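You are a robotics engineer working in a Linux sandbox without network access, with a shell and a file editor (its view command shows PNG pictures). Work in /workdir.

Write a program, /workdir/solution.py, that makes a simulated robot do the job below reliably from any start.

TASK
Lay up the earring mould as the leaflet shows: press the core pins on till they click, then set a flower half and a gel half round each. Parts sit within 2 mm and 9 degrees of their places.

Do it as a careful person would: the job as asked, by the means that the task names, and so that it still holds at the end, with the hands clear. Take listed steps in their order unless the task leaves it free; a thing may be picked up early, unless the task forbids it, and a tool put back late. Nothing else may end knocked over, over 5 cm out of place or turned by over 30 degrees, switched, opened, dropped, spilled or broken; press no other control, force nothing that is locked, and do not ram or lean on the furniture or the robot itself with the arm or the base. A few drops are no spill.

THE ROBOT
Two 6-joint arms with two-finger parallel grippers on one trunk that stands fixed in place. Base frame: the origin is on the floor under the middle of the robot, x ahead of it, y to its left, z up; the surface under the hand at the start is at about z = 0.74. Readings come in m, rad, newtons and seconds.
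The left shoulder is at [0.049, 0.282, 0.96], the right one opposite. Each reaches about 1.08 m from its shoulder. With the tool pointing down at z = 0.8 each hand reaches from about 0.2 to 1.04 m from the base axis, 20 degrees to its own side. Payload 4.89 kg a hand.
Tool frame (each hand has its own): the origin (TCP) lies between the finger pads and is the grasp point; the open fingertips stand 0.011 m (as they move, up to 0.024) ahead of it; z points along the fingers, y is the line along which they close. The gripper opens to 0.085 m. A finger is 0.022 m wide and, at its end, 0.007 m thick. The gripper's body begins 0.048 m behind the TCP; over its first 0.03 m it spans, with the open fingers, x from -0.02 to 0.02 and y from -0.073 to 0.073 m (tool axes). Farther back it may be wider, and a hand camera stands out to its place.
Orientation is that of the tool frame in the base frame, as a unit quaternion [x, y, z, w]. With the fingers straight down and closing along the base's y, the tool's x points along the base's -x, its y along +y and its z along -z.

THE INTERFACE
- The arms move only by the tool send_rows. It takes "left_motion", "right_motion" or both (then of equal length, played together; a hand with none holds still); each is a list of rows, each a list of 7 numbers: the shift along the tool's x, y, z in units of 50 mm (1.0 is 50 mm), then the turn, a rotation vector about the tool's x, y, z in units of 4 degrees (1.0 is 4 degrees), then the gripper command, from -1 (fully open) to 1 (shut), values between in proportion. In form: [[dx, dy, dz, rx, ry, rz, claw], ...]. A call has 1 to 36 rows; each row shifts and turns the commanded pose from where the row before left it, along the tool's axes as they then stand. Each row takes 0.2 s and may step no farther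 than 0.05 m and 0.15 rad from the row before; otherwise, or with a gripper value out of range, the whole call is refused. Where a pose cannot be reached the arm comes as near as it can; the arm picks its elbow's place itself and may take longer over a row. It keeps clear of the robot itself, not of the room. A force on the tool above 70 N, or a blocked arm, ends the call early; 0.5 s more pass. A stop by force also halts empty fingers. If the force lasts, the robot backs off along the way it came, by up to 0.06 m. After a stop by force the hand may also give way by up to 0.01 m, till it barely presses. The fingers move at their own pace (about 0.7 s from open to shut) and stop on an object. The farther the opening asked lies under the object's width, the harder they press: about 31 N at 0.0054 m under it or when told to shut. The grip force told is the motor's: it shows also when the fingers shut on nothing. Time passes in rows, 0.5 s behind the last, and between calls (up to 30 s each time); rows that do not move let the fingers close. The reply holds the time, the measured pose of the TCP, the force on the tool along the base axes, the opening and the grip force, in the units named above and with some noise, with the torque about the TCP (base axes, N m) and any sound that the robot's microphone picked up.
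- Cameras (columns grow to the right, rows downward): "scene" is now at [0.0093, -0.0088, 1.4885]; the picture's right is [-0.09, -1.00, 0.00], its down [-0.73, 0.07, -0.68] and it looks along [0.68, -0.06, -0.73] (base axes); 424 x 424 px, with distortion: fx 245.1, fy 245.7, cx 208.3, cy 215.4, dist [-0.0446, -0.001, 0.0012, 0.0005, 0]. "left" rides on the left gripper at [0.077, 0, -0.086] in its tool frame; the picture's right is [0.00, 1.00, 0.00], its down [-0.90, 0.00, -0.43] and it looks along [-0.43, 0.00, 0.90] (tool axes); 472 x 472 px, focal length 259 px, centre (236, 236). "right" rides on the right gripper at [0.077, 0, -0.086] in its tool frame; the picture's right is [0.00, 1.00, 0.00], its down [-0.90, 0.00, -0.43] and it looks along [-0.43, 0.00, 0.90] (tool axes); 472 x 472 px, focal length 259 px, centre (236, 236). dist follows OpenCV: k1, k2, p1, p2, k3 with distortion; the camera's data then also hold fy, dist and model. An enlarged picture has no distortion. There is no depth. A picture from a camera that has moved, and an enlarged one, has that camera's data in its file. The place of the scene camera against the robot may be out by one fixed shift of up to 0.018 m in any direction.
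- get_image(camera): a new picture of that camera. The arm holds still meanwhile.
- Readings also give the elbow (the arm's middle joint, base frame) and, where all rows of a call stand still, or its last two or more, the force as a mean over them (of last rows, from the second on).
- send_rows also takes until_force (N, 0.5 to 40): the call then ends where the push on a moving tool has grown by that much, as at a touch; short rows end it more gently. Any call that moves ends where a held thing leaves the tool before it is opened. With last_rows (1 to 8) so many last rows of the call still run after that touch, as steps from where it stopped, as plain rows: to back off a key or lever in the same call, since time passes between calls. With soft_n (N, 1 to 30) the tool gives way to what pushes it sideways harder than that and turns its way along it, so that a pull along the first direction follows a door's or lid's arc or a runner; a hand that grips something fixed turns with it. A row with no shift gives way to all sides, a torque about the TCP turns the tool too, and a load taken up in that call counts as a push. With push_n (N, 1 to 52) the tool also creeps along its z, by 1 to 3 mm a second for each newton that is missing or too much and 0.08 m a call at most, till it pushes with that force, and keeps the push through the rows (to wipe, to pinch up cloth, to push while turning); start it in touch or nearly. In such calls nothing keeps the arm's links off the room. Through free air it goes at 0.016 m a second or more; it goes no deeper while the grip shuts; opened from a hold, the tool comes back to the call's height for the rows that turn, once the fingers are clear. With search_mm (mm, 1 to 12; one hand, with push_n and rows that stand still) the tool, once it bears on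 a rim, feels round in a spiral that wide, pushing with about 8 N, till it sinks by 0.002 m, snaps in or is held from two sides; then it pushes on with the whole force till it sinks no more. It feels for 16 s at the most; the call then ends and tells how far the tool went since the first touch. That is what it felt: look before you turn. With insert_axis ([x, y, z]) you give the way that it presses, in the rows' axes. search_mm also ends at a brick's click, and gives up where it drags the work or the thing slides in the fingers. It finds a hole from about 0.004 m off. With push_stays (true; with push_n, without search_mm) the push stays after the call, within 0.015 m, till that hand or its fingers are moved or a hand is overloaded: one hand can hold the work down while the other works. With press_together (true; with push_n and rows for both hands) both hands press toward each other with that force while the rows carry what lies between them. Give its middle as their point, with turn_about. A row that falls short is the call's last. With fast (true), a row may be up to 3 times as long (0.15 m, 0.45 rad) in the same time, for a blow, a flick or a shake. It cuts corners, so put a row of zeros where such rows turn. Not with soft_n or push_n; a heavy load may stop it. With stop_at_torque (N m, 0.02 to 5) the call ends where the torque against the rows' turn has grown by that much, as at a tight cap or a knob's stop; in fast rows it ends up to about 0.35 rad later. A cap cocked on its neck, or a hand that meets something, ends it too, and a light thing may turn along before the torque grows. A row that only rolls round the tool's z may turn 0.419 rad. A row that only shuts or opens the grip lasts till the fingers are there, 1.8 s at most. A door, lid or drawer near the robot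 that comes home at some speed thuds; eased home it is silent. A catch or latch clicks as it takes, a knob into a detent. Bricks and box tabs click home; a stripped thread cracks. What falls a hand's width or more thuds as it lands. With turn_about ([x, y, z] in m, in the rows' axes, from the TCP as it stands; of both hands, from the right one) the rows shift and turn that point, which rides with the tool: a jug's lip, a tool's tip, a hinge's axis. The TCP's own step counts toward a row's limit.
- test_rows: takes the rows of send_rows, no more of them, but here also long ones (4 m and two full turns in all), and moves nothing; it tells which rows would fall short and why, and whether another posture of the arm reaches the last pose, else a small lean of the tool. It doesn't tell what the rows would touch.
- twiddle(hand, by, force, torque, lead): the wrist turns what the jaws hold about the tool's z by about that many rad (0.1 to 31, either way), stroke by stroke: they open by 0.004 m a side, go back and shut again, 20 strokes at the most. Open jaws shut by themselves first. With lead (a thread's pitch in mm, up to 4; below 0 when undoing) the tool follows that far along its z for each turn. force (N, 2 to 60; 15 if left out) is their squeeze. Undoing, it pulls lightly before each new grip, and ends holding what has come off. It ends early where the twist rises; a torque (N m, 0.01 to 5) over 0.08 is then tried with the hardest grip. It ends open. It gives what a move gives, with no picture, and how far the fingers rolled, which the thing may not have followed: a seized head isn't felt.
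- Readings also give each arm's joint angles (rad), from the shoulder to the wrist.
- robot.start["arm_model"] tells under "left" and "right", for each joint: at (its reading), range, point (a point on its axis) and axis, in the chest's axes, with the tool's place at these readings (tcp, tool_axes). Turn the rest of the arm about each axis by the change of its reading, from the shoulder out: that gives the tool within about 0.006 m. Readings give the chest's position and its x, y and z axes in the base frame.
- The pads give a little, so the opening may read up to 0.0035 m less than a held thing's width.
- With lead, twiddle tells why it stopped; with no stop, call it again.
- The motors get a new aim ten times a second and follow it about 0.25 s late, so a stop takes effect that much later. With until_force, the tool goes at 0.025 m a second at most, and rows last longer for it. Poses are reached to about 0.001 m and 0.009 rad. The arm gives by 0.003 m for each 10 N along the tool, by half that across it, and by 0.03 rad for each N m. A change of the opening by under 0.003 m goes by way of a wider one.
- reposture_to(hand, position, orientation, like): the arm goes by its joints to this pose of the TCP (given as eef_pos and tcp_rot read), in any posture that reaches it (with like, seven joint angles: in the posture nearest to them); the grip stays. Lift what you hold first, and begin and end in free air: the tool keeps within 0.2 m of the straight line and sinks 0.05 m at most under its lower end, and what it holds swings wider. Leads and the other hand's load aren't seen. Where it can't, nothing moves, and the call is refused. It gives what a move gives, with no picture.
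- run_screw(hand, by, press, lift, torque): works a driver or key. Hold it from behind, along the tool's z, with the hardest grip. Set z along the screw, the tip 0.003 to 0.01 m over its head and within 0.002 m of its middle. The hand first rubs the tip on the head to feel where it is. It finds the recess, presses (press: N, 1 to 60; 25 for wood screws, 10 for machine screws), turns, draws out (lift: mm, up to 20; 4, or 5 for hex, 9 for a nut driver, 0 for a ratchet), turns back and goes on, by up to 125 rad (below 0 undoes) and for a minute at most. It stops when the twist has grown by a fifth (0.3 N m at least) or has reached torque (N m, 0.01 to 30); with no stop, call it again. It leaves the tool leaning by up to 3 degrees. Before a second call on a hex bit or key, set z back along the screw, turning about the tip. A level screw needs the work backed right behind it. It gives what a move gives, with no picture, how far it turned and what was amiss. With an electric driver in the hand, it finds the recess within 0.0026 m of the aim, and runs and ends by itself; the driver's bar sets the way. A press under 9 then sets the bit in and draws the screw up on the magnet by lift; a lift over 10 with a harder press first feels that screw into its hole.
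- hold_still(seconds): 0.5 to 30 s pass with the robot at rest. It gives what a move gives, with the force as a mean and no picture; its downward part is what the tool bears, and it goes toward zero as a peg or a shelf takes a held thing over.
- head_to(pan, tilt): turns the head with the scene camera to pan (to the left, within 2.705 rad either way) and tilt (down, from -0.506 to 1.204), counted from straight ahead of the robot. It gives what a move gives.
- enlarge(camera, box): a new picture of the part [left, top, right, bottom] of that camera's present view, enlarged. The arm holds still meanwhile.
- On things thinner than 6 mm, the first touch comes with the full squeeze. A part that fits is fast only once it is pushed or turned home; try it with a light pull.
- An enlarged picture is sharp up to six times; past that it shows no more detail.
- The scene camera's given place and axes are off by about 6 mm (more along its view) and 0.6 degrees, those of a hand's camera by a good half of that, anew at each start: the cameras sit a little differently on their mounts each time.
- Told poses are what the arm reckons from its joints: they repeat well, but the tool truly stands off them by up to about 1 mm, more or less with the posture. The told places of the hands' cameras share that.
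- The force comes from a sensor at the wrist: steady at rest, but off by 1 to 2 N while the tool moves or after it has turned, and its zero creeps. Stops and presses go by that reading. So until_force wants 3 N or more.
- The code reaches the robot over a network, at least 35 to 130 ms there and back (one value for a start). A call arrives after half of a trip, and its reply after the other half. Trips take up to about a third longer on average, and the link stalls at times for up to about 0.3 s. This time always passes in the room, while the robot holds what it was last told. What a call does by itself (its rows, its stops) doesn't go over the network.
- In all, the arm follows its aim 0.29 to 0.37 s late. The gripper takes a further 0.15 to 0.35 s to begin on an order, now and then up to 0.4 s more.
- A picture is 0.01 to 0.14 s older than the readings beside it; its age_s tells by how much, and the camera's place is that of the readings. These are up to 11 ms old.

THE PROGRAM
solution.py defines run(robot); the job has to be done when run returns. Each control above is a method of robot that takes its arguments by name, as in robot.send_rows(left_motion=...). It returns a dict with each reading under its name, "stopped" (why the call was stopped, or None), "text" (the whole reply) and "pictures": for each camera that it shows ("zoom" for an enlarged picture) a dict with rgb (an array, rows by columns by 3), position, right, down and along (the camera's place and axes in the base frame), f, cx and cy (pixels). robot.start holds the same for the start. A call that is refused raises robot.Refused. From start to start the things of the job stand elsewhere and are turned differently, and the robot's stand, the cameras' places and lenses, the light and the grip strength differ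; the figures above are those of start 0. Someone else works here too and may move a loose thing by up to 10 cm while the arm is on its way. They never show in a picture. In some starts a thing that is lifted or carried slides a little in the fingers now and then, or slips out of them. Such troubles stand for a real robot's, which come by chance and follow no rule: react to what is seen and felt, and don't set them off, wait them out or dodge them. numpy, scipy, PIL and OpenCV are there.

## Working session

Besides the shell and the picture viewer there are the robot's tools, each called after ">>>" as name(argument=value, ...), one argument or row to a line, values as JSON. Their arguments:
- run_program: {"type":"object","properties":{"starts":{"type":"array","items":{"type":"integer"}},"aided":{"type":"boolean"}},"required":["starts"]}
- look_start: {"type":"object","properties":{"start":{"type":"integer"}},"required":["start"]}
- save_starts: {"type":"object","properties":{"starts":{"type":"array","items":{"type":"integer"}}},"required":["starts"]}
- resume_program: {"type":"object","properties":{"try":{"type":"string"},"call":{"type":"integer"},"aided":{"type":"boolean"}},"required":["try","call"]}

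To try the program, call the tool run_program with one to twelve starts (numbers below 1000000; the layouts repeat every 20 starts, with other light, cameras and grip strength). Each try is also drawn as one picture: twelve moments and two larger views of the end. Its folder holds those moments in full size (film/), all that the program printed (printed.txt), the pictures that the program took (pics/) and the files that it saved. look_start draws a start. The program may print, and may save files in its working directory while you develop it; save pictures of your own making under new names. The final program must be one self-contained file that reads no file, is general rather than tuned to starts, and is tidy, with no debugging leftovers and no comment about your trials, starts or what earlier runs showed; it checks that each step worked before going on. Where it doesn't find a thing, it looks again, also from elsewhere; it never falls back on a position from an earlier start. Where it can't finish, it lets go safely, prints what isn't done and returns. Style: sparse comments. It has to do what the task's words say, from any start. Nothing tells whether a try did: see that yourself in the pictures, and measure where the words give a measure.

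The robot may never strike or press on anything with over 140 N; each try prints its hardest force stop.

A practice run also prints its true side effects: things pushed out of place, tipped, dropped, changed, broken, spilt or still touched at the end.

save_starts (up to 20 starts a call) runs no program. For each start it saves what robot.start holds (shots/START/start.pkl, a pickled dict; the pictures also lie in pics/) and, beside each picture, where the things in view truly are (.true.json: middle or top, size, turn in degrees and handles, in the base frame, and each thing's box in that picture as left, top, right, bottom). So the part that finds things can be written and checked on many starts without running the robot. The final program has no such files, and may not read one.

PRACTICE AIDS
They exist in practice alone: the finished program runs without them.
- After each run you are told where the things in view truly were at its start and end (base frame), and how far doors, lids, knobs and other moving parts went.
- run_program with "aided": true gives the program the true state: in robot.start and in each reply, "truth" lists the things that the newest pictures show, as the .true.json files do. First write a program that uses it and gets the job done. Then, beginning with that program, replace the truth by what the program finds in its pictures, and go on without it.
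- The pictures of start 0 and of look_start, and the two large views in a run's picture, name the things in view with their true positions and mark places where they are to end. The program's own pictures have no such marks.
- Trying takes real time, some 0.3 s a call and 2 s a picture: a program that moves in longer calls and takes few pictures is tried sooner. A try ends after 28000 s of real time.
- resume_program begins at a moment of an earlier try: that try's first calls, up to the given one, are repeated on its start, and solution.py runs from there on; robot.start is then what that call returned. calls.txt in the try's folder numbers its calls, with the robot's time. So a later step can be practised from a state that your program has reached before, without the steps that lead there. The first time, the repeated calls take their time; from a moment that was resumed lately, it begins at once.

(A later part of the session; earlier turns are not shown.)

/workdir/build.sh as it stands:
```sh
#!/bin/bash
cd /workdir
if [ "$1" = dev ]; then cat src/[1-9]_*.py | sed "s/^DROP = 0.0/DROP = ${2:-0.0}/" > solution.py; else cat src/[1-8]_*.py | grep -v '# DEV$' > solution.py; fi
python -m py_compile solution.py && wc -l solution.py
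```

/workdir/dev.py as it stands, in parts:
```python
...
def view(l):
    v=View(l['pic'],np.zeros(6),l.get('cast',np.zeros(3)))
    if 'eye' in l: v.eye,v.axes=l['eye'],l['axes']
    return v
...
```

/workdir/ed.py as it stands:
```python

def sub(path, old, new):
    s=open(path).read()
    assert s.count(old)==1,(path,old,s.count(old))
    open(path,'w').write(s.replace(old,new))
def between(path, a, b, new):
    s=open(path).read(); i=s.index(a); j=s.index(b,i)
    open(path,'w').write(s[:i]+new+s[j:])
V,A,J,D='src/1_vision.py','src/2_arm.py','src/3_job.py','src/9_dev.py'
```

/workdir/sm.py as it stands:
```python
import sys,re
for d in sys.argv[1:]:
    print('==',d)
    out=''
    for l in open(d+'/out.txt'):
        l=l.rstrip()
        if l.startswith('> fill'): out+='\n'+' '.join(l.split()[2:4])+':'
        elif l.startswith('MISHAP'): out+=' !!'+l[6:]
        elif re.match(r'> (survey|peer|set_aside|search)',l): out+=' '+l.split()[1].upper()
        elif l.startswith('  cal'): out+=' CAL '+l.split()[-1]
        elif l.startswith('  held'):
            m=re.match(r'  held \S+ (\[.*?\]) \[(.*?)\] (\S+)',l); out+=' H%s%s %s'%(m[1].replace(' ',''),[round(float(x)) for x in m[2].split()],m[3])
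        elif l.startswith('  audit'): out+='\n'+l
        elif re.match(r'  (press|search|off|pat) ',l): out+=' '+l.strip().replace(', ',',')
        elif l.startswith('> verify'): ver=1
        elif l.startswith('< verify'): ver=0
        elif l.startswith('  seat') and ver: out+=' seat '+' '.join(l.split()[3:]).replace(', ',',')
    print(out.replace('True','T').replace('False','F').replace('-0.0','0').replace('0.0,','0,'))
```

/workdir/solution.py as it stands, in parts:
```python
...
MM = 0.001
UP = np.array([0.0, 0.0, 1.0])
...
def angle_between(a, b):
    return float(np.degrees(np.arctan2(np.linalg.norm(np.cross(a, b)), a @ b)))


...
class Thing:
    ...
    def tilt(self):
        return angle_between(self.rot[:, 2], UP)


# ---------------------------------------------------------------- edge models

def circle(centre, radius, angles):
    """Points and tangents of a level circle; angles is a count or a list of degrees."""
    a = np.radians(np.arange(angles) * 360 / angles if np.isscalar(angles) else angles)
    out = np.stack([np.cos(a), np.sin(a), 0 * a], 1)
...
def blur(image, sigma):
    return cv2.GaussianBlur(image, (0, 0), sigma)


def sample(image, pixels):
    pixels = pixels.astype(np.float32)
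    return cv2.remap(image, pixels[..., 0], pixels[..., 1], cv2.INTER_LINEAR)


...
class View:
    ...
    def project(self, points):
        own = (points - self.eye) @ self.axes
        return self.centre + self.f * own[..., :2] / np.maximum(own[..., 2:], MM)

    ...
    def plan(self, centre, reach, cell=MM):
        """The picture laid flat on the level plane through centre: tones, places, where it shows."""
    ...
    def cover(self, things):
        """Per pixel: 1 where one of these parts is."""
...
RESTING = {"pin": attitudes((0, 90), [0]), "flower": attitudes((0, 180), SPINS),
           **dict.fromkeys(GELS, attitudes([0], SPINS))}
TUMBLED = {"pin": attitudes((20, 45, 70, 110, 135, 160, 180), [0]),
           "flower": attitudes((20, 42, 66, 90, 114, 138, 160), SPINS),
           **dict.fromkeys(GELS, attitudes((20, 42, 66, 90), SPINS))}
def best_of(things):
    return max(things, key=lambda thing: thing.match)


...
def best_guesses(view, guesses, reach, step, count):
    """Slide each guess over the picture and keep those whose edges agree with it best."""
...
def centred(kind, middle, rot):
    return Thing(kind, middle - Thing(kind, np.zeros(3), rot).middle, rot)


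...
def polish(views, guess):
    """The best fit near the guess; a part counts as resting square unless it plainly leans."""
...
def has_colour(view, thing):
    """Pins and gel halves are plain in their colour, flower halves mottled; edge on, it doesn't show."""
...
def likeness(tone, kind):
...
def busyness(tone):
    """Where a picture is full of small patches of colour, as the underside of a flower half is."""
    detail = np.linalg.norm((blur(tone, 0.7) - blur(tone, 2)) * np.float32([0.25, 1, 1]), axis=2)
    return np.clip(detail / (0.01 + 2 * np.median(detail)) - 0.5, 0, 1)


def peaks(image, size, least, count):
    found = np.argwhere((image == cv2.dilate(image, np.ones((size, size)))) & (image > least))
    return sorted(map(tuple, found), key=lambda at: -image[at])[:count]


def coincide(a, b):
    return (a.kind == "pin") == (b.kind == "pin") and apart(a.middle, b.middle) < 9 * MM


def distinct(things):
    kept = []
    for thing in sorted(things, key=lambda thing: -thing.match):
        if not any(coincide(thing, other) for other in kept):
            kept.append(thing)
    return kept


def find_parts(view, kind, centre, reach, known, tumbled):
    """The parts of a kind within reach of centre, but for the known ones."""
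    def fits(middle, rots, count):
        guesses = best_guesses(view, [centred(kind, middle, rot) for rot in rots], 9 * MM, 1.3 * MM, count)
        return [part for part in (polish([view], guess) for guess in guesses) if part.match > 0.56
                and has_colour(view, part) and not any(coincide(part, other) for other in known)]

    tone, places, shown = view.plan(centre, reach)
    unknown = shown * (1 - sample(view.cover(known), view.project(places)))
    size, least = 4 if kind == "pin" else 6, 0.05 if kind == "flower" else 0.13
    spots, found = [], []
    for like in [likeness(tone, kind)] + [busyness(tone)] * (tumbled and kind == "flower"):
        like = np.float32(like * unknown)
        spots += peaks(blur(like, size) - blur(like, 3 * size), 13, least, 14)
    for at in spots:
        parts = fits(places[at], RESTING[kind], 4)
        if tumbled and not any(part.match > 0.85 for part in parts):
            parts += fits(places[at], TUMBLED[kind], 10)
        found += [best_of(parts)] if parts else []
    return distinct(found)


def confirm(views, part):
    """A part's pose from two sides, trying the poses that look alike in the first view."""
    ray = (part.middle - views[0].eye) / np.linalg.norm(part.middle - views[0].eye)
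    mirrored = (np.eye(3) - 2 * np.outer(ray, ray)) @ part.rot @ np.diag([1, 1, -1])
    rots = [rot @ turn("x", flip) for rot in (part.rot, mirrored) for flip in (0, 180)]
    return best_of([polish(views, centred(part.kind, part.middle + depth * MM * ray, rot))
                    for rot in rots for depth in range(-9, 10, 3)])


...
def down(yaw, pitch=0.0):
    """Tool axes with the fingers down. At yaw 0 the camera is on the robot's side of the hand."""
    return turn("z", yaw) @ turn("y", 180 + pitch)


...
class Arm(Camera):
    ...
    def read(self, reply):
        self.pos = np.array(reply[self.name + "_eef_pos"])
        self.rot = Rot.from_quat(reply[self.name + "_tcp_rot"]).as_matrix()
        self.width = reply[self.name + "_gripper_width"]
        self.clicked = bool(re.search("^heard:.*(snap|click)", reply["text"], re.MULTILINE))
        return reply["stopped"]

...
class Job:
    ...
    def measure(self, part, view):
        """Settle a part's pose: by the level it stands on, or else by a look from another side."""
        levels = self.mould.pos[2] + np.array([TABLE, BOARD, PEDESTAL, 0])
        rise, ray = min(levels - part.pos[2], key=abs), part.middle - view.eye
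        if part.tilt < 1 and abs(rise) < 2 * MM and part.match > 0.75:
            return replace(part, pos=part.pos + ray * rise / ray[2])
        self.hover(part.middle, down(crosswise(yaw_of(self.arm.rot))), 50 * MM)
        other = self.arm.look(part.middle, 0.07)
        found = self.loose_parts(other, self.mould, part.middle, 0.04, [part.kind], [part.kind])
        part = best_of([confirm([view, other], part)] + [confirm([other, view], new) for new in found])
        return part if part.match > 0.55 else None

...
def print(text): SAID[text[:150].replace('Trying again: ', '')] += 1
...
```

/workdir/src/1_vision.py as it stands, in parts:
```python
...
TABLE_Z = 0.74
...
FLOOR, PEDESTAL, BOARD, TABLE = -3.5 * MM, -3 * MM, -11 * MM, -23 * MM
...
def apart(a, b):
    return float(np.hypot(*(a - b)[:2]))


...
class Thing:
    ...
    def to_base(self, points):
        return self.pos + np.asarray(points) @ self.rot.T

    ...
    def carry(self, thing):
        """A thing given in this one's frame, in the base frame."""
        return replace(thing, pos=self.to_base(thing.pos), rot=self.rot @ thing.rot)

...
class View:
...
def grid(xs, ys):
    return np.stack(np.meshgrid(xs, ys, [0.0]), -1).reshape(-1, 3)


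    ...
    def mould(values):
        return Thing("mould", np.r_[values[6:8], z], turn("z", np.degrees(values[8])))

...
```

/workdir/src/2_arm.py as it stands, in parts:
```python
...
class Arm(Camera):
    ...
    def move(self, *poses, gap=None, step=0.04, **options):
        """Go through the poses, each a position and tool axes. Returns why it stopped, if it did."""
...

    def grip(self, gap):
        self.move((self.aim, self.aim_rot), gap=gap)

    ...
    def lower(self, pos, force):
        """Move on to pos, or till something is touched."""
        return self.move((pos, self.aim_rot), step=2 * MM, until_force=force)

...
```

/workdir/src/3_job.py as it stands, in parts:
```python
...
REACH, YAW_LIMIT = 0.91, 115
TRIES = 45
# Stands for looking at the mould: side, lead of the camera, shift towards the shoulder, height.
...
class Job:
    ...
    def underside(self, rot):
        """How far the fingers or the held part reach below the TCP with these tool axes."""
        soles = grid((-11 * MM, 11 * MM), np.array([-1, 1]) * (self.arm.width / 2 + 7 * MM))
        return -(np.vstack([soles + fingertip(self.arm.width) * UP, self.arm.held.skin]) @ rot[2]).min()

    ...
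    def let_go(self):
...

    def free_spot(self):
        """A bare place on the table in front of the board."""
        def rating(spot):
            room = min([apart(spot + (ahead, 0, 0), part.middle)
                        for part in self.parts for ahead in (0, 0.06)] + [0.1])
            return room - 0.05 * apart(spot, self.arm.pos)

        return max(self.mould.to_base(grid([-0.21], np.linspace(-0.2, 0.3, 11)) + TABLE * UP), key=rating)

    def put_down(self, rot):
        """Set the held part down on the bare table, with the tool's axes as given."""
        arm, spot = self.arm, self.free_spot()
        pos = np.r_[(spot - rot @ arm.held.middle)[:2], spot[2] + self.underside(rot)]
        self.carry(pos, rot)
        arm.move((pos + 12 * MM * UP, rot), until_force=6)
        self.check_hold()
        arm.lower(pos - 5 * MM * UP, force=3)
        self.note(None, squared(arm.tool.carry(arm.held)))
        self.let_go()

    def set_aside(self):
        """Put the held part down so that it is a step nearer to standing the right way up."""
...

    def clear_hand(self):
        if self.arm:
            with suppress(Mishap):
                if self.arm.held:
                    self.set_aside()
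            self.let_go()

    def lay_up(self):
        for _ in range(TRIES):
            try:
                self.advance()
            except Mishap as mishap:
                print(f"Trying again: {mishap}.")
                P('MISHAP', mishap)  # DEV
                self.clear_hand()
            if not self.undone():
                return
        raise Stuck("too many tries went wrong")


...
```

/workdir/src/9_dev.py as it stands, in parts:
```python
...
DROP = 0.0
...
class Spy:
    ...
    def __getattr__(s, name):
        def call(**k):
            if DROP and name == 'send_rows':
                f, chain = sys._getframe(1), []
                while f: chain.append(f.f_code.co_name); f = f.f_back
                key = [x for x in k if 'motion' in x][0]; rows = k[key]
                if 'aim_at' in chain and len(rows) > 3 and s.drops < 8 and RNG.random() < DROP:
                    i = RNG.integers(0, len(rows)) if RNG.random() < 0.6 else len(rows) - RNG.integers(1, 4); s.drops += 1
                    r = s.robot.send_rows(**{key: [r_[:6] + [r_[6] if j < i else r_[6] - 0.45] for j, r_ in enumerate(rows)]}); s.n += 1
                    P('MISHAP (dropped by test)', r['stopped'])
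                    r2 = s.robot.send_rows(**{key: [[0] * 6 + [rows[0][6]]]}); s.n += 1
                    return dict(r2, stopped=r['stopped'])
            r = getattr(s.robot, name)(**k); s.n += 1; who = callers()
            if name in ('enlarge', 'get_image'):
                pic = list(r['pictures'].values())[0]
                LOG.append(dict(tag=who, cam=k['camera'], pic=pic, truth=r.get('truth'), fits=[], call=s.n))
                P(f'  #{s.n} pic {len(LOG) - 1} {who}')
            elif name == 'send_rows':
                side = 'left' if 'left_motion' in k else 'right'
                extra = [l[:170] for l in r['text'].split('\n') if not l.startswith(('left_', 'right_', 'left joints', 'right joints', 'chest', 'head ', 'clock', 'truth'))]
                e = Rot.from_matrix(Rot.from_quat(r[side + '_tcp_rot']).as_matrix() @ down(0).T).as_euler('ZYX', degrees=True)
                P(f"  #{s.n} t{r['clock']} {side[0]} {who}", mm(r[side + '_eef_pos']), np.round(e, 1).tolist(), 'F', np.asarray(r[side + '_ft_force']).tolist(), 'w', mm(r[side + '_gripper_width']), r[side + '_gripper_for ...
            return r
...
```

View /workdir/m.png

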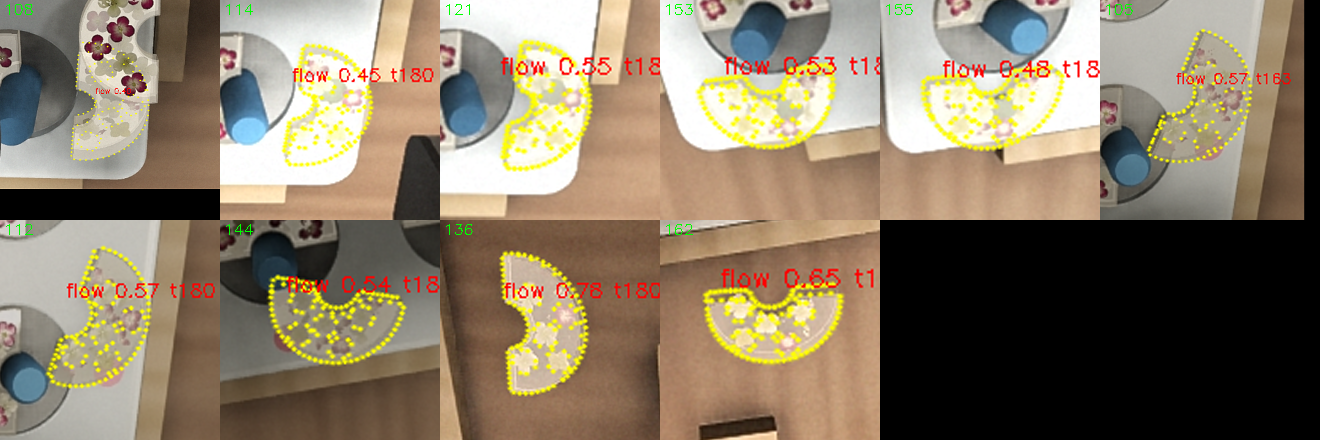

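```bash
cd /workdir; python - <<'E'
exec(open('ed.py').read())
sub(V,'''        return angle_between(self.rot[:, 2], UP)

''','''        return angle_between(self.rot[:, 2], UP)

    @property
    def likely(self):
        """Whether the match will do; the pale underside of a flower half never matches well."""
        return self.match > (0.44 if self.kind == "flower" and self.tilt > 170 else 0.56)

''')
between(V,'def find_parts','def confirm','''def find_parts(view, kind, centre, reach, known, tumbled):
    """The parts of a kind within reach of centre, but for the known ones."""
    def spots(like):
        like, size = np.float32(like * unknown), 4 if kind == "pin" else 6
        least = 0.05 if kind == "flower" else 0.13
        return [places[at] for at in peaks(blur(like, size) - blur(like, 3 * size), 13, least, 14)]

    def fits(spot, rots, count):
        guesses = best_guesses(view, [centred(kind, spot, rot) for rot in rots], 9 * MM, 1.3 * MM, count)
        return [part for part in (polish([view], guess) for guess in guesses) if part.likely
                and has_colour(view, part) and not any(coincide(part, other) for other in known)]

    tone, places, shown = view.plan(centre, reach)
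    unknown = shown * (1 - sample(view.cover(known), view.project(places)))
    found = []
    for spot in spots(likeness(tone, kind)):
        parts = fits(spot, RESTING[kind], 4)
        if tumbled and not any(part.match > 0.85 for part in parts):
            parts += fits(spot, TUMBLED[kind], 10)
        found += [best_of(parts)] if parts else []
    if tumbled and kind == "flower":
        found += [part for spot in spots(busyness(tone)) for part in fits(spot, RESTING[kind], 2)]
    return distinct(found)


''')
sub(J,'return part if part.match > 0.55 else None','return part if part.likely else None')
E
cat src/[1-2]_*.py > solution.py; cat >> solution.py <<'E'


def run(robot):
    for name in ('right','left'):
        arm = Arm(robot, name)
        first = True
        for yaw, pitch in ((0,-38),(35,-38),(-35,-38),(0,52),(0,0),(110,0),(-110,0)):
            print(name, yaw, pitch)
            for x in (0.33,0.37,0.41,0.45,0.5):
                row = ''
                for y in np.arange(-0.5,0.31,0.05):
                    arm.aim, arm.aim_rot = arm.pos, arm.rot
                    rows = arm.rows(np.array([x,y,0.83]), down(yaw,pitch), 0.045)
                    arm.aim, arm.aim_rot = np.array([x,y,0.83]), down(yaw,pitch)
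                    rows += arm.rows(np.array([x,y,0.765]), down(yaw,pitch), 0.03)
                    r = robot.test_rows(**{name+'_motion': rows})
                    bad = 'short' in r['text']
                    if first is True or (first == 0 and bad is False):
                        print(repr({k: v for k, v in r.items() if k != 'truth'})[:900]); first = 0 if bad else None
                    row += 'x' if 'short by' in r['text'] else '?' if bad else '.'
                print(' ', x, row)
        break
E
```

```text
(no output)
```

>>> run_program(
  starts=[2],
  aided=true,
)

```text
start 2: the program ran to its end; ended at 46 s after 595 calls; force stops 0; side effects: none; picture: runs/020_start2/film.png
truly, at the start (base frame, m): flower half middle [0.545, 0.03, 0.763], turned -90.0 degrees; beige gel half middle [0.613, -0.322, 0.763], turned -90.0 degrees; flower half middle [0.545, -0.04, 0.763], turned -90.0 degrees; beige gel half middle [0.613, -0.392, 0.763], turned -90.0 degrees; flower half middle [0.613, 0.03, 0.763], turned -90.0 degrees; pink gel half middle [0.681, -0.322, 0.763], turned -90.0 degrees; flower half middle [0.613, -0.04, 0.763], turned -90.0 degrees; pink gel half middle [0.681, -0.392, 0.763], turned -90.0 degrees; flower half middle [0.681, 0.03, 0.763], turned -90.0 degrees; green gel half middle [0.545, -0.322, 0.763], turned -90.0 degrees; flower half middle [0.681, -0.04, 0.763], turned -90.0 degrees; green gel half middle [0.545, -0.392, 0.763], turned -90.0 degrees; core pin middle [0.7, 0.213, 0.751], turned -67.0 degrees; core pin middle [0.734, -0.39, 0.763], turned -137.0 degrees; core pin middle [0.652, 0.191, 0.751], turned -91.0 degrees; core pin middle [0.515, -0.469, 0.763], turned 15.0 degrees
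truly, at the end (base frame, m): flower half middle [0.545, 0.03, 0.763], turned -90.0 degrees; beige gel half middle [0.613, -0.322, 0.763], turned -90.0 degrees; flower half middle [0.545, -0.04, 0.763], turned -90.0 degrees; beige gel half middle [0.613, -0.392, 0.763], turned -90.0 degrees; flower half middle [0.613, 0.03, 0.763], turned -90.0 degrees; pink gel half middle [0.681, -0.322, 0.763], turned -90.0 degrees; flower half middle [0.613, -0.04, 0.763], turned -90.0 degrees; pink gel half middle [0.681, -0.392, 0.763], turned -90.0 degrees; flower half middle [0.681, 0.03, 0.763], turned -90.0 degrees; green gel half middle [0.545, -0.322, 0.763], turned -90.0 degrees; flower half middle [0.681, -0.04, 0.763], turned -90.0 degrees; green gel half middle [0.545, -0.392, 0.763], turned -90.0 degrees; core pin middle [0.7, 0.213, 0.751], turned -67.0 degrees; core pin middle [0.734, -0.39, 0.763], turned -137.0 degrees; core pin middle [0.652, 0.191, 0.751], turned -91.0 degrees; core pin middle [0.515, -0.469, 0.763], turned 15.0 degrees
right 0 -38
{'stopped': None, 'text': "right hand would fall short: row 8, 9, 10, 11, 12, 13 (row 8: the arm would meet the robot's body; short by 0.039 m and 0.052 rad; no clear posture reaches the last pose from here; it does with the tool turned by [0.0, 0.262, 0.0] rad about the base axes)", 'right hand would fall short': "row 8, 9, 10, 11, 12, 13 (row 8: the arm would meet the robot's body; short by 0.039 m and 0.052 rad; no clear posture reaches the last pose from here; it does with the tool turned by [0.0, 0.262, 0.0] rad about the base axes)", 'pictures': {}}
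{'stopped': None, 'text': 'every row is in reach', 'every row is in reach': '', 'pictures': {}}
  0.33 xxxxxxx.......xxx
  0.37 xxxxxx.........xx
  0.41 xxxxx............
  0.45 xxxx.............
  0.5 .................
right 35 -38
  0.33 xxxxxxxx.........
  0.37 xxxxxxxx.........
  0.41 .xxxxxx..........
  0.45 ..xxx............
  0.5 .................
right -35 -38
  0.33 xxxxx........xxxx
  0.37 xxxx............x
  0.41 xxx..............
  0.45 .................
  0.5 .................
right 0 52
  0.33 .................
  0.37 .................
  0.41 ................x
  0.45 ................x
  0.5 ...............xx
right 0 0
  0.33 .xx..............
  0.37 .................
  0.41 .................
  0.45 .................
  0.5 .................
right 110 0
  0.33 .xx..............
  0.37 .................
  0.41 .................
  0.45 .................
  0.5 .................
right -110 0
  0.33 .xx..............
  0.37 .................
  0.41 .................
  0.45 .................
  0.5 .................
```

```bash
cd /workdir; python - <<'E'
exec(open('ed.py').read())
sub(A,'''    def grip(self, gap):''','''    def reaches(self, pos, rot):
        reply = self.robot.test_rows(**{self.name + "_motion": self.rows(pos, rot, 0.045)[:36]})
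        return "fall short" not in reply["text"]

    def grip(self, gap):''')
between(J,'    def free_spot','        self.carry(pos, rot)\n        arm.move((pos + 12','''    def free_spots(self):
        """Bare places on the table in front of the board, the roomiest and most central first."""
        def rating(spot):
            room = [apart(spot + (ahead, 0, 0), part.middle) for part in self.parts for ahead in (0, 0.06)]
            return min(room + [0.1]) - 0.05 * abs(spot[1])

        spots = self.mould.to_base(grid([-0.21], np.linspace(-0.2, 0.4, 13)) + TABLE * UP)
        return sorted(spots, key=rating, reverse=True)

    def put_down(self, rot):
        """Set the held part down on the bare table, with the tool's axes as given."""
        arm = self.arm
        for spot in self.free_spots():
            pos = np.r_[(spot - rot @ arm.held.middle)[:2], spot[2] + self.underside(rot)]
            if arm.reaches(pos, rot):
                break
''')
between(J,'    def clear_hand','    def lay_up','''    def clear_hand(self):
        arm = self.arm
        if not arm:
            return
        if arm.held:
            with suppress(Mishap):
                self.set_aside()
        if arm.held:
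            arm.lower(np.r_[arm.aim[:2], TABLE_Z], force=3)
        self.let_go()

''')
sub(J,'TRIES = 45','TRIES = 80')
sub(D,"if 'aim_at' in chain and len(rows) > 3 and s.drops < 8 and RNG.random() < DROP:","if 'aim_at' in chain and len(rows) > 3 and s.drops < 8 and RNG.random() < DROP * (0.35 if 'press_pin' in chain else 1):")
E
./build.sh dev 0.4
```

```text
1379 solution.py
```

>>> run_program(
  starts=[2,9,14,15,17,21,23,24],
  aided=true,
)

```text
start 2: the program ran to its end; ended at 1445 s after 823 calls; force stops 0; side effects: none; picture: runs/021_start2/film.png
truly, at the start (base frame, m): flower half middle [0.545, 0.03, 0.763], turned -90.0 degrees; beige gel half middle [0.613, -0.322, 0.763], turned -90.0 degrees; flower half middle [0.545, -0.04, 0.763], turned -90.0 degrees; beige gel half middle [0.613, -0.392, 0.763], turned -90.0 degrees; flower half middle [0.613, 0.03, 0.763], turned -90.0 degrees; pink gel half middle [0.681, -0.322, 0.763], turned -90.0 degrees; flower half middle [0.613, -0.04, 0.763], turned -90.0 degrees; pink gel half middle [0.681, -0.392, 0.763], turned -90.0 degrees; flower half middle [0.681, 0.03, 0.763], turned -90.0 degrees; green gel half middle [0.545, -0.322, 0.763], turned -90.0 degrees; flower half middle [0.681, -0.04, 0.763], turned -90.0 degrees; green gel half middle [0.545, -0.392, 0.763], turned -90.0 degrees; core pin middle [0.7, 0.213, 0.751], turned -67.0 degrees; core pin middle [0.734, -0.39, 0.763], turned -137.0 degrees; core pin middle [0.652, 0.191, 0.751], turned -91.0 degrees; core pin middle [0.515, -0.469, 0.763], turned 15.0 degrees
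truly, at the end (base frame, m): flower half middle [0.558, -0.157, 0.762], turned -90.0 degrees; beige gel half middle [0.559, -0.139, 0.762], turned -91.0 degrees; flower half middle [0.61, -0.157, 0.762], turned -90.0 degrees; beige gel half middle [0.559, -0.212, 0.762], turned 90.0 degrees; flower half middle [0.559, -0.193, 0.762], turned 89.0 degrees; pink gel half middle [0.61, -0.139, 0.762], turned -89.0 degrees; flower half middle [0.611, -0.194, 0.762], turned 90.0 degrees; pink gel half middle [0.611, -0.211, 0.762], turned 90.0 degrees; flower half middle [0.662, -0.157, 0.762], turned -90.0 degrees; green gel half middle [0.662, -0.139, 0.762], turned -90.0 degrees; flower half middle [0.663, -0.193, 0.762], turned 89.0 degrees; green gel half middle [0.662, -0.212, 0.762], turned 87.0 degrees; core pin middle [0.662, -0.147, 0.771], turned -157.0 degrees; core pin middle [0.662, -0.204, 0.771], turned -137.0 degrees; core pin middle [0.61, -0.147, 0.771], turned 178.0 degrees; core pin middle [0.61, -0.204, 0.771], turned 15.0 degrees
{'the flower part slipped out of the fingers.': 5, 'the flower part is not where it was.': 2, 'the green part slipped out of the fingers.': 3, 'the fingers did not close on the green part.': 1, 'The mould is laid up.': 1}

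start 9: the program ran to its end; ended at 2366 s after 1096 calls; force stops 0; side effects: none; picture: runs/021_start9/film.png
truly, at the start (base frame, m): flower half middle [0.495, 0.03, 0.763], turned -90.0 degrees; beige gel half middle [0.563, -0.322, 0.763], turned -90.0 degrees; beige gel half middle [0.563, -0.392, 0.763], turned -90.0 degrees; flower half middle [0.563, 0.03, 0.763], turned -90.0 degrees; pink gel half middle [0.631, -0.322, 0.763], turned -90.0 degrees; flower half middle [0.563, -0.04, 0.763], turned -90.0 degrees; pink gel half middle [0.631, -0.392, 0.763], turned -90.0 degrees; flower half middle [0.631, 0.03, 0.763], turned -90.0 degrees; green gel half middle [0.495, -0.322, 0.763], turned -90.0 degrees; flower half middle [0.631, -0.04, 0.763], turned -90.0 degrees; core pin middle [0.635, -0.075, 0.763], turned 13.0 degrees; core pin middle [0.678, -0.008, 0.763], turned -56.0 degrees; core pin middle [0.614, -0.273, 0.763], turned 78.0 degrees; core pin middle [0.659, 0.099, 0.763], turned 124.0 degrees; core pin middle [0.726, -0.428, 0.763], turned -102.0 degrees; green t-shirt middle [0.609, 0.341, 0.775], its own corners (two of the hem, then the upper outer ends) [[0.529, 0.346, 0.742], [0.606, 0.365, 0.742], [0.626, 0.242, 0.741], [0.549, 0.413, 0.743]], the middle of its top edge [0.702, 0.289, 0.742], 18% lying open
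truly, at the end (base frame, m): flower half middle [0.508, -0.157, 0.762], turned -91.0 degrees; beige gel half middle [0.508, -0.138, 0.762], turned -91.0 degrees; flower half middle [0.509, -0.193, 0.762], turned 89.0 degrees; beige gel half middle [0.508, -0.211, 0.762], turned 89.0 degrees; flower half middle [0.56, -0.156, 0.762], turned -90.0 degrees; pink gel half middle [0.56, -0.139, 0.762], turned -91.0 degrees; flower half middle [0.56, -0.193, 0.762], turned 91.0 degrees; pink gel half middle [0.561, -0.211, 0.762], turned 90.0 degrees; flower half middle [0.612, -0.156, 0.762], turned -91.0 degrees; green gel half middle [0.612, -0.138, 0.762], turned -91.0 degrees; flower half middle [0.612, -0.193, 0.762], turned 91.0 degrees; green gel half middle [0.612, -0.21, 0.762], turned 91.0 degrees; core pin middle [0.508, -0.146, 0.771], turned 11.0 degrees; core pin middle [0.508, -0.203, 0.771], turned 142.0 degrees; core pin middle [0.56, -0.146, 0.771], turned -56.0 degrees; core pin middle [0.56, -0.203, 0.771], turned 164.0 degrees
{'the pin part slipped out of the fingers.': 1, 'the flower part slipped out of the fingers.': 1, 'the green part slipped out of the fingers.': 3, 'the pink part slipped out of the fingers.': 2, 'the beige part slipped out of the fingers.': 1, 'the beige part is not where it was.': 13, 'The mould is laid up.': 1}

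start 14: the program ran to its end; ended at 2170 s after 917 calls; force stops 0; side effects: none; picture: runs/021_start14/film.png
truly, at the start (base frame, m): flower half middle [0.545, 0.13, 0.763], turned -90.0 degrees; beige gel half middle [0.613, -0.222, 0.763], turned -90.0 degrees; flower half middle [0.545, 0.06, 0.763], turned -90.0 degrees; beige gel half middle [0.613, -0.292, 0.763], turned -90.0 degrees; flower half middle [0.613, 0.13, 0.763], turned -90.0 degrees; pink gel half middle [0.681, -0.222, 0.763], turned -90.0 degrees; flower half middle [0.613, 0.06, 0.763], turned -90.0 degrees; pink gel half middle [0.681, -0.292, 0.763], turned -90.0 degrees; flower half middle [0.681, 0.13, 0.763], turned -90.0 degrees; green gel half middle [0.545, -0.222, 0.763], turned -90.0 degrees; flower half middle [0.681, 0.06, 0.763], turned -90.0 degrees; green gel half middle [0.545, -0.292, 0.763], turned -90.0 degrees; core pin middle [0.499, 0.256, 0.763], turned 150.0 degrees; core pin middle [0.647, -0.319, 0.763], turned 29.0 degrees; core pin middle [0.502, 0.094, 0.763], turned 123.0 degrees; core pin middle [0.721, -0.149, 0.763], turned -153.0 degrees
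truly, at the end (base frame, m): flower half middle [0.398, 0.021, 0.75], turned 89.0 degrees; beige gel half middle [0.613, -0.222, 0.763], turned -90.0 degrees; flower half middle [0.558, -0.057, 0.762], turned -91.0 degrees; beige gel half middle [0.613, -0.292, 0.763], turned -90.0 degrees; flower half middle [0.609, -0.057, 0.762], turned -91.0 degrees; pink gel half middle [0.681, -0.222, 0.763], turned -90.0 degrees; flower half middle [0.662, -0.057, 0.762], turned -90.0 degrees; pink gel half middle [0.681, -0.292, 0.763], turned -90.0 degrees; flower half middle [0.662, -0.093, 0.762], turned 91.0 degrees; green gel half middle [0.545, -0.222, 0.763], turned -90.0 degrees; flower half middle [0.61, -0.093, 0.762], turned 89.0 degrees; green gel half middle [0.545, -0.292, 0.763], turned -90.0 degrees; core pin middle [0.61, -0.047, 0.771], turned 149.0 degrees; core pin middle [0.662, -0.104, 0.771], turned 31.0 degrees; core pin middle [0.558, -0.104, 0.771], turned 122.0 degrees; core pin middle [0.61, -0.104, 0.771], turned -152.0 degrees
{'the flower part slipped out of the fingers.': 1, 'the flower part is not where it was.': 26, 'the fingers did not close on the flower part.': 1, 'Stopped: no loose flower part is to be found. Not done, by cavity: flower 2, gel 1, gel 2, gel 3, gel 4, gel 5, gel 6.': 1}

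start 15: the program ran to its end; ended at 1842 s after 939 calls; force stops 0; side effects: none; picture: runs/021_start15/film.png
truly, at the start (base frame, m): flower half middle [0.545, 0.08, 0.763], turned -90.0 degrees; beige gel half middle [0.613, -0.272, 0.763], turned -90.0 degrees; flower half middle [0.545, 0.01, 0.763], turned -90.0 degrees; beige gel half middle [0.613, -0.342, 0.763], turned -90.0 degrees; flower half middle [0.613, 0.08, 0.763], turned -90.0 degrees; pink gel half middle [0.681, -0.272, 0.763], turned -90.0 degrees; flower half middle [0.613, 0.01, 0.763], turned -90.0 degrees; pink gel half middle [0.681, -0.342, 0.763], turned -90.0 degrees; flower half middle [0.681, 0.08, 0.763], turned -90.0 degrees; green gel half middle [0.545, -0.272, 0.763], turned -90.0 degrees; flower half middle [0.681, 0.01, 0.763], turned -90.0 degrees; green gel half middle [0.545, -0.342, 0.763], turned -90.0 degrees; core pin middle [0.465, -0.096, 0.751], turned 9.0 degrees; core pin middle [0.685, -0.24, 0.763], turned 3.0 degrees; core pin middle [0.587, 0.232, 0.751], turned 146.0 degrees; core pin middle [0.769, -0.179, 0.763], turned -3.0 degrees
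truly, at the end (base frame, m): flower half middle [0.558, -0.108, 0.762], turned -89.0 degrees; beige gel half middle [0.613, -0.272, 0.763], turned -90.0 degrees; flower half middle [0.399, 0.023, 0.75], turned 91.0 degrees; beige gel half middle [0.613, -0.342, 0.763], turned -90.0 degrees; flower half middle [0.61, -0.107, 0.762], turned -90.0 degrees; pink gel half middle [0.681, -0.272, 0.763], turned -90.0 degrees; flower half middle [0.662, -0.107, 0.762], turned -91.0 degrees; pink gel half middle [0.681, -0.342, 0.763], turned -90.0 degrees; flower half middle [0.399, -0.077, 0.75], turned 90.0 degrees; green gel half middle [0.545, -0.272, 0.763], turned -90.0 degrees; flower half middle [0.662, -0.144, 0.762], turned 92.0 degrees; green gel half middle [0.545, -0.342, 0.763], turned -90.0 degrees; core pin middle [0.558, -0.154, 0.771], turned 9.0 degrees; core pin middle [0.61, -0.097, 0.771], turned 3.0 degrees; core pin middle [0.558, -0.097, 0.771], turned 84.0 degrees; core pin middle [0.61, -0.154, 0.771], turned -4.0 degrees
{'the flower part slipped out of the fingers.': 4, 'the flower part is not where it was.': 21, 'Stopped: no loose flower part is to be found. Not done, by cavity: flower 2, flower 4, gel 1, gel 2, gel 3, gel 4, gel 5, gel 6.': 1}

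start 17: the program ran to its end; ended at 934 s after 637 calls; force stops 0; side effects: none; picture: runs/021_start17/film.png
truly, at the start (base frame, m): flower half middle [0.645, 0.03, 0.763], turned -90.0 degrees; beige gel half middle [0.713, -0.322, 0.763], turned -90.0 degrees; flower half middle [0.645, -0.04, 0.763], turned -90.0 degrees; beige gel half middle [0.713, -0.392, 0.763], turned -90.0 degrees; flower half middle [0.713, 0.03, 0.763], turned -90.0 degrees; pink gel half middle [0.781, -0.322, 0.763], turned -90.0 degrees; flower half middle [0.713, -0.04, 0.763], turned -90.0 degrees; flower half middle [0.781, 0.03, 0.763], turned -90.0 degrees; green gel half middle [0.645, -0.322, 0.763], turned -90.0 degrees; flower half middle [0.781, -0.04, 0.763], turned -90.0 degrees; green gel half middle [0.645, -0.392, 0.763], turned -90.0 degrees; core pin middle [0.729, 0.094, 0.763], turned -45.0 degrees; core pin middle [0.834, -0.085, 0.763], turned -83.0 degrees; core pin middle [0.778, -0.557, 0.751], turned -135.0 degrees; core pin middle [0.617, 0.0, 0.763], turned 54.0 degrees; core pin middle [0.744, -0.452, 0.763], turned 100.0 degrees
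truly, at the end (base frame, m): flower half middle [0.658, -0.157, 0.762], turned -91.0 degrees; beige gel half middle [0.659, -0.139, 0.762], turned -91.0 degrees; flower half middle [0.658, -0.193, 0.762], turned 91.0 degrees; beige gel half middle [0.659, -0.211, 0.762], turned 91.0 degrees; flower half middle [0.711, -0.157, 0.762], turned -90.0 degrees; pink gel half middle [0.71, -0.139, 0.762], turned -90.0 degrees; flower half middle [0.711, -0.194, 0.762], turned 89.0 degrees; pink gel half middle [0.71, -0.211, 0.762], turned 89.0 degrees; flower half middle [0.763, -0.157, 0.762], turned -89.0 degrees; green gel half middle [0.763, -0.139, 0.762], turned -89.0 degrees; flower half middle [0.762, -0.193, 0.762], turned 91.0 degrees; green gel half middle [0.763, -0.211, 0.762], turned 89.0 degrees; core pin middle [0.711, -0.147, 0.771], turned -45.0 degrees; core pin middle [0.659, -0.204, 0.771], turned -88.0 degrees; core pin middle [0.763, -0.147, 0.771], turned -76.0 degrees; core pin middle [0.763, -0.204, 0.771], turned -45.0 degrees
{'the pin part slipped out of the fingers.': 1, 'the flower part slipped out of the fingers.': 1, 'the pink part slipped out of the fingers.': 4, 'the pink part is not where it was.': 1, 'the fingers did not close on the pink part.': 1, 'The mould is laid up.': 1}

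start 21: the program ran to its end; ended at 2991 s after 1181 calls; force stops 0; side effects: none; picture: runs/021_start21/film.png
truly, at the start (base frame, m): flower half middle [0.645, 0.13, 0.763], turned -90.0 degrees; beige gel half middle [0.713, -0.222, 0.763], turned -90.0 degrees; flower half middle [0.645, 0.06, 0.763], turned -90.0 degrees; beige gel half middle [0.713, -0.292, 0.763], turned -90.0 degrees; flower half middle [0.713, 0.13, 0.763], turned -90.0 degrees; pink gel half middle [0.781, -0.222, 0.763], turned -90.0 degrees; flower half middle [0.713, 0.06, 0.763], turned -90.0 degrees; pink gel half middle [0.781, -0.292, 0.763], turned -90.0 degrees; flower half middle [0.781, 0.13, 0.763], turned -90.0 degrees; green gel half middle [0.645, -0.222, 0.763], turned -90.0 degrees; flower half middle [0.781, 0.06, 0.763], turned -90.0 degrees; green gel half middle [0.645, -0.292, 0.763], turned -90.0 degrees; core pin middle [0.864, 0.049, 0.763], turned -80.0 degrees; core pin middle [0.605, -0.406, 0.763], turned -59.0 degrees; core pin middle [0.874, 0.164, 0.763], turned 124.0 degrees; core pin middle [0.587, 0.076, 0.751], turned 75.0 degrees
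truly, at the end (base frame, m): flower half middle [0.658, -0.056, 0.762], turned -91.0 degrees; beige gel half middle [0.713, -0.222, 0.763], turned -90.0 degrees; flower half middle [0.762, -0.057, 0.762], turned -91.0 degrees; flower half middle [0.711, -0.056, 0.762], turned -88.0 degrees; flower half middle [0.656, -0.074, 0.767], turned -97.0 degrees; flower half middle [0.499, 0.026, 0.75], turned -90.0 degrees; green gel half middle [0.645, -0.222, 0.763], turned -90.0 degrees; flower half middle [0.71, -0.093, 0.762], turned 90.0 degrees; green gel half middle [0.645, -0.292, 0.763], turned -90.0 degrees; core pin middle [0.762, -0.046, 0.771], turned -80.0 degrees; core pin middle [0.658, -0.103, 0.771], turned -59.0 degrees; core pin middle [0.71, -0.046, 0.771], turned 122.0 degrees; core pin middle [0.762, -0.103, 0.771], turned -56.0 degrees; core pin middle [0.658, -0.046, 0.771], turned 160.0 degrees; core pin middle [0.71, -0.103, 0.771], turned -85.0 degrees; folded green t-shirt middle [0.5, 0.657, 0.771], turned -89.0 degrees
{'the pin part slipped out of the fingers.': 2, 'the flower part slipped out of the fingers.': 5, 'the flower part is not where it was.': 35, 'Stopped: no loose flower part is to be found. Not done, by cavity: flower 2, flower 6, gel 1, gel 2, gel 3, gel 4, gel 5, gel 6.': 1}

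start 23: the program ran to its end; ended at 2218 s after 1012 calls; force stops 0; side effects: none; picture: runs/021_start23/film.png
truly, at the start (base frame, m): flower half middle [0.545, 0.08, 0.763], turned -90.0 degrees; beige gel half middle [0.613, -0.272, 0.763], turned -90.0 degrees; flower half middle [0.545, 0.01, 0.763], turned -90.0 degrees; beige gel half middle [0.613, -0.342, 0.763], turned -90.0 degrees; flower half middle [0.613, 0.08, 0.763], turned -90.0 degrees; pink gel half middle [0.681, -0.272, 0.763], turned -90.0 degrees; flower half middle [0.613, 0.01, 0.763], turned -90.0 degrees; pink gel half middle [0.681, -0.342, 0.763], turned -90.0 degrees; flower half middle [0.681, 0.08, 0.763], turned -90.0 degrees; green gel half middle [0.545, -0.272, 0.763], turned -90.0 degrees; flower half middle [0.681, 0.01, 0.763], turned -90.0 degrees; green gel half middle [0.545, -0.342, 0.763], turned -90.0 degrees; core pin middle [0.486, 0.113, 0.751], turned 147.0 degrees; core pin middle [0.769, -0.254, 0.763], turned -153.0 degrees; core pin middle [0.761, -0.127, 0.763], turned -72.0 degrees; core pin middle [0.519, -0.315, 0.763], turned 137.0 degrees
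truly, at the end (base frame, m): flower half middle [0.558, -0.107, 0.762], turned -90.0 degrees; beige gel half middle [0.558, -0.161, 0.762], turned 90.0 degrees; flower half middle [0.558, -0.143, 0.762], turned 90.0 degrees; beige gel half middle [0.558, -0.089, 0.762], turned -89.0 degrees; flower half middle [0.61, -0.107, 0.762], turned -89.0 degrees; pink gel half middle [0.61, -0.089, 0.762], turned -90.0 degrees; flower half middle [0.61, -0.143, 0.762], turned 89.0 degrees; pink gel half middle [0.61, -0.161, 0.762], turned 89.0 degrees; flower half middle [0.662, -0.107, 0.762], turned -90.0 degrees; green gel half middle [0.662, -0.089, 0.762], turned -90.0 degrees; flower half middle [0.662, -0.143, 0.762], turned 91.0 degrees; green gel half middle [0.662, -0.161, 0.762], turned 92.0 degrees; core pin middle [0.558, -0.097, 0.771], turned 147.0 degrees; core pin middle [0.662, -0.153, 0.771], turned -152.0 degrees; core pin middle [0.662, -0.096, 0.771], turned -74.0 degrees; core pin middle [0.558, -0.154, 0.771], turned 137.0 degrees
{'the flower part slipped out of the fingers.': 1, 'the beige part slipped out of the fingers.': 7, 'the beige part is not where it was.': 12, 'The mould is laid up.': 1}

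start 24: the program ran to its end; ended at 889 s after 600 calls; force stops 0; side effects: none; picture: runs/021_start24/film.png
truly, at the start (base frame, m): flower half middle [0.495, 0.03, 0.763], turned -90.0 degrees; beige gel half middle [0.563, -0.322, 0.763], turned -90.0 degrees; flower half middle [0.495, -0.04, 0.763], turned -90.0 degrees; beige gel half middle [0.563, -0.392, 0.763], turned -90.0 degrees; flower half middle [0.563, 0.03, 0.763], turned -90.0 degrees; pink gel half middle [0.631, -0.322, 0.763], turned -90.0 degrees; flower half middle [0.563, -0.04, 0.763], turned -90.0 degrees; pink gel half middle [0.631, -0.392, 0.763], turned -90.0 degrees; flower half middle [0.631, 0.03, 0.763], turned -90.0 degrees; green gel half middle [0.495, -0.322, 0.763], turned -90.0 degrees; flower half middle [0.631, -0.04, 0.763], turned -90.0 degrees; green gel half middle [0.495, -0.392, 0.763], turned -90.0 degrees; core pin middle [0.712, 0.106, 0.763], turned -176.0 degrees; core pin middle [0.681, -0.35, 0.763], turned 144.0 degrees; core pin middle [0.669, 0.017, 0.763], turned -92.0 degrees; core pin middle [0.455, -0.39, 0.763], turned -132.0 degrees
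truly, at the end (base frame, m): flower half middle [0.509, -0.157, 0.762], turned -89.0 degrees; beige gel half middle [0.509, -0.14, 0.762], turned -90.0 degrees; flower half middle [0.509, -0.194, 0.762], turned 90.0 degrees; beige gel half middle [0.508, -0.212, 0.762], turned 89.0 degrees; flower half middle [0.561, -0.194, 0.762], turned 90.0 degrees; pink gel half middle [0.561, -0.14, 0.762], turned -90.0 degrees; flower half middle [0.613, -0.194, 0.762], turned 89.0 degrees; pink gel half middle [0.56, -0.212, 0.762], turned 90.0 degrees; flower half middle [0.613, -0.157, 0.762], turned -89.0 degrees; green gel half middle [0.612, -0.139, 0.762], turned -89.0 degrees; flower half middle [0.561, -0.157, 0.762], turned -90.0 degrees; green gel half middle [0.612, -0.212, 0.762], turned 86.0 degrees; core pin middle [0.561, -0.147, 0.771], turned -165.0 degrees; core pin middle [0.613, -0.204, 0.771], turned 144.0 degrees; core pin middle [0.613, -0.147, 0.771], turned -92.0 degrees; core pin middle [0.561, -0.204, 0.771], turned -131.0 degrees
{'the pin part slipped out of the fingers.': 1, 'the pin part is not where it was.': 1, 'the flower part slipped out of the fingers.': 4, 'the flower part is not where it was.': 1, 'The mould is laid up.': 1}
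```

```bash
cd /workdir; python sm.py runs/021_start14 | cut -c1-220 | sed -n 8,30p; grep -n "put_down\|swing_up" runs/021_start14/out.txt | cut -c1-220 | head -20
```

```text
pin 3: H[-0.2,0.1,0.0][0, 0, 0] 0.72 press [0.5,0.4,-0.4] T seat [0.3,0.1] 0 0.86 T
  audit []
flower 0: !! (dropped by test) None !! the flower part slipped out of the fingers
flower 0: !! the flower part is not where it was
flower 2: H[-0.3,0.2,0][0, 0, 0] 0.71 off [-0.2,0.4,2.8] pat 0.2 seat [-0.2,0.4] 0.9 0.84 T
flower 4: H[0.1,0,0.0][0, 0, 0] 0.72 off [0.1,-0.2,3.1] pat 0.1 seat [0.1,0.7] 0.1 0.84 T
flower 0: H[-0.2,-0.1,0.0][0, 0, 0] 0.74 off [0.1,-0.2,3.1] pat 0.2 seat [-0.1,0.3] 0.7 0.83 T
flower 5: H[-0.7,0.1,0.0][0, 0, 0] 0.78 off [-0.2,0,3.7] pat 0.1 seat [-0.2,0.2] 1.2 0.87 T
flower 3: H[-0.9,0,0][0, 0, 1] 0.79 off [0,0.2,3.7] pat 0.3 seat [0.2,0.2] 1.2 0.88 T SEARCH
  audit [] SURVEY
flower 1: !! the fingers did not close on the flower part
flower 1: SET_ASIDE
flower 1: SET_ASIDE
flower 1:
flower 1: !! the flower part is not where it was SEARCH
  audit [] SURVEY PEER PEER PEER PEER PEER PEER PEER CAL -3.8 PEER PEER PEER PEER PEER PEER PEER PEER SURVEY
flower 1: !! the flower part is not where it was
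flower 1: !! the flower part is not where it was
flower 1: !! the flower part is not where it was
flower 1: !! the flower part is not where it was
flower 1: !! the flower part is not where it was
flower 1: !! the flower part is not where it was
flower 1: !! the flower part is not where it was
637:  #356 t534.6 r put_down<set_aside [401.6, 16.9, 773.8] [115.2, -0.1, 0.1] F [0.0, 0.1, 0.1] w 34.8 12.7 {'until_force': 6} 
638:  #357 t536.8 r lower<put_down [401.6, 17.0, 762.6] [115.2, -0.1, 0.1] F [-0.3, 0.1, 0.4] w 34.8 12.0 {'until_force': 3} ["stopped in row 8 (right hand): the force on the tool changed by as much as was asked; the com
640:  #359 t539.1 r let_go<put_down [401.4, 16.8, 822.6] [115.2, -0.1, -0.1] F [0.0, 0.3, -0.6] w 42.5 0.1  
664:  #373 t569.3 r put_down<set_aside [406.0, 23.2, 774.4] [0.0, -0.1, 0.0] F [0.5, 0.7, 0.5] w 34.8 13.9 {'until_force': 6} 
665:  #374 t571.6 r lower<put_down [406.1, 23.1, 762.6] [0.0, -0.1, -0.1] F [-0.5, -0.3, 0.0] w 34.8 13.7 {'until_force': 3} ["stopped in row 9 (right hand): the force on the tool changed by as much as was asked; the com
667:  #376 t574.1 r let_go<put_down [405.5, 22.8, 822.3] [-0.0, -0.2, 0.1] F [0.1, -0.5, -1.1] w 42.5 0.1  
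686:  #385 t593.0 r take<swing_up [417.3, 22.6, 762.6] [-0.3, 52.0, 0.3] F [0.2, 0.2, 0.3] w 45.1 0.0 {'until_force': 5} 
688:  #387 t596.3 r take<swing_up [417.4, 22.5, 774.8] [0.2, 52.0, 0.3] F [-0.3, -0.5, -0.3] w 34.8 11.9 {'until_force': 8} 
691:  #391 t602.4 r put_down<swing_up [377.2, 22.8, 779.3] [0.1, -37.9, -0.4] F [0.3, -0.2, 0.0] w 34.8 12.3 {'until_force': 6} 
692:  #392 t604.6 r lower<put_down [377.5, 22.6, 769.5] [0.1, -37.9, -0.4] F [-0.3, 0.1, 1.0] w 34.8 12.1 {'until_force': 3} ["stopped in row 8 (right hand): the force on the tool changed by as much as was asked; the com
694:  #394 t607.3 r let_go<put_down [378.0, 23.0, 822.6] [-0.4, -38.1, -0.2] F [-0.6, 0.3, -0.2] w 42.0 0.1  
```

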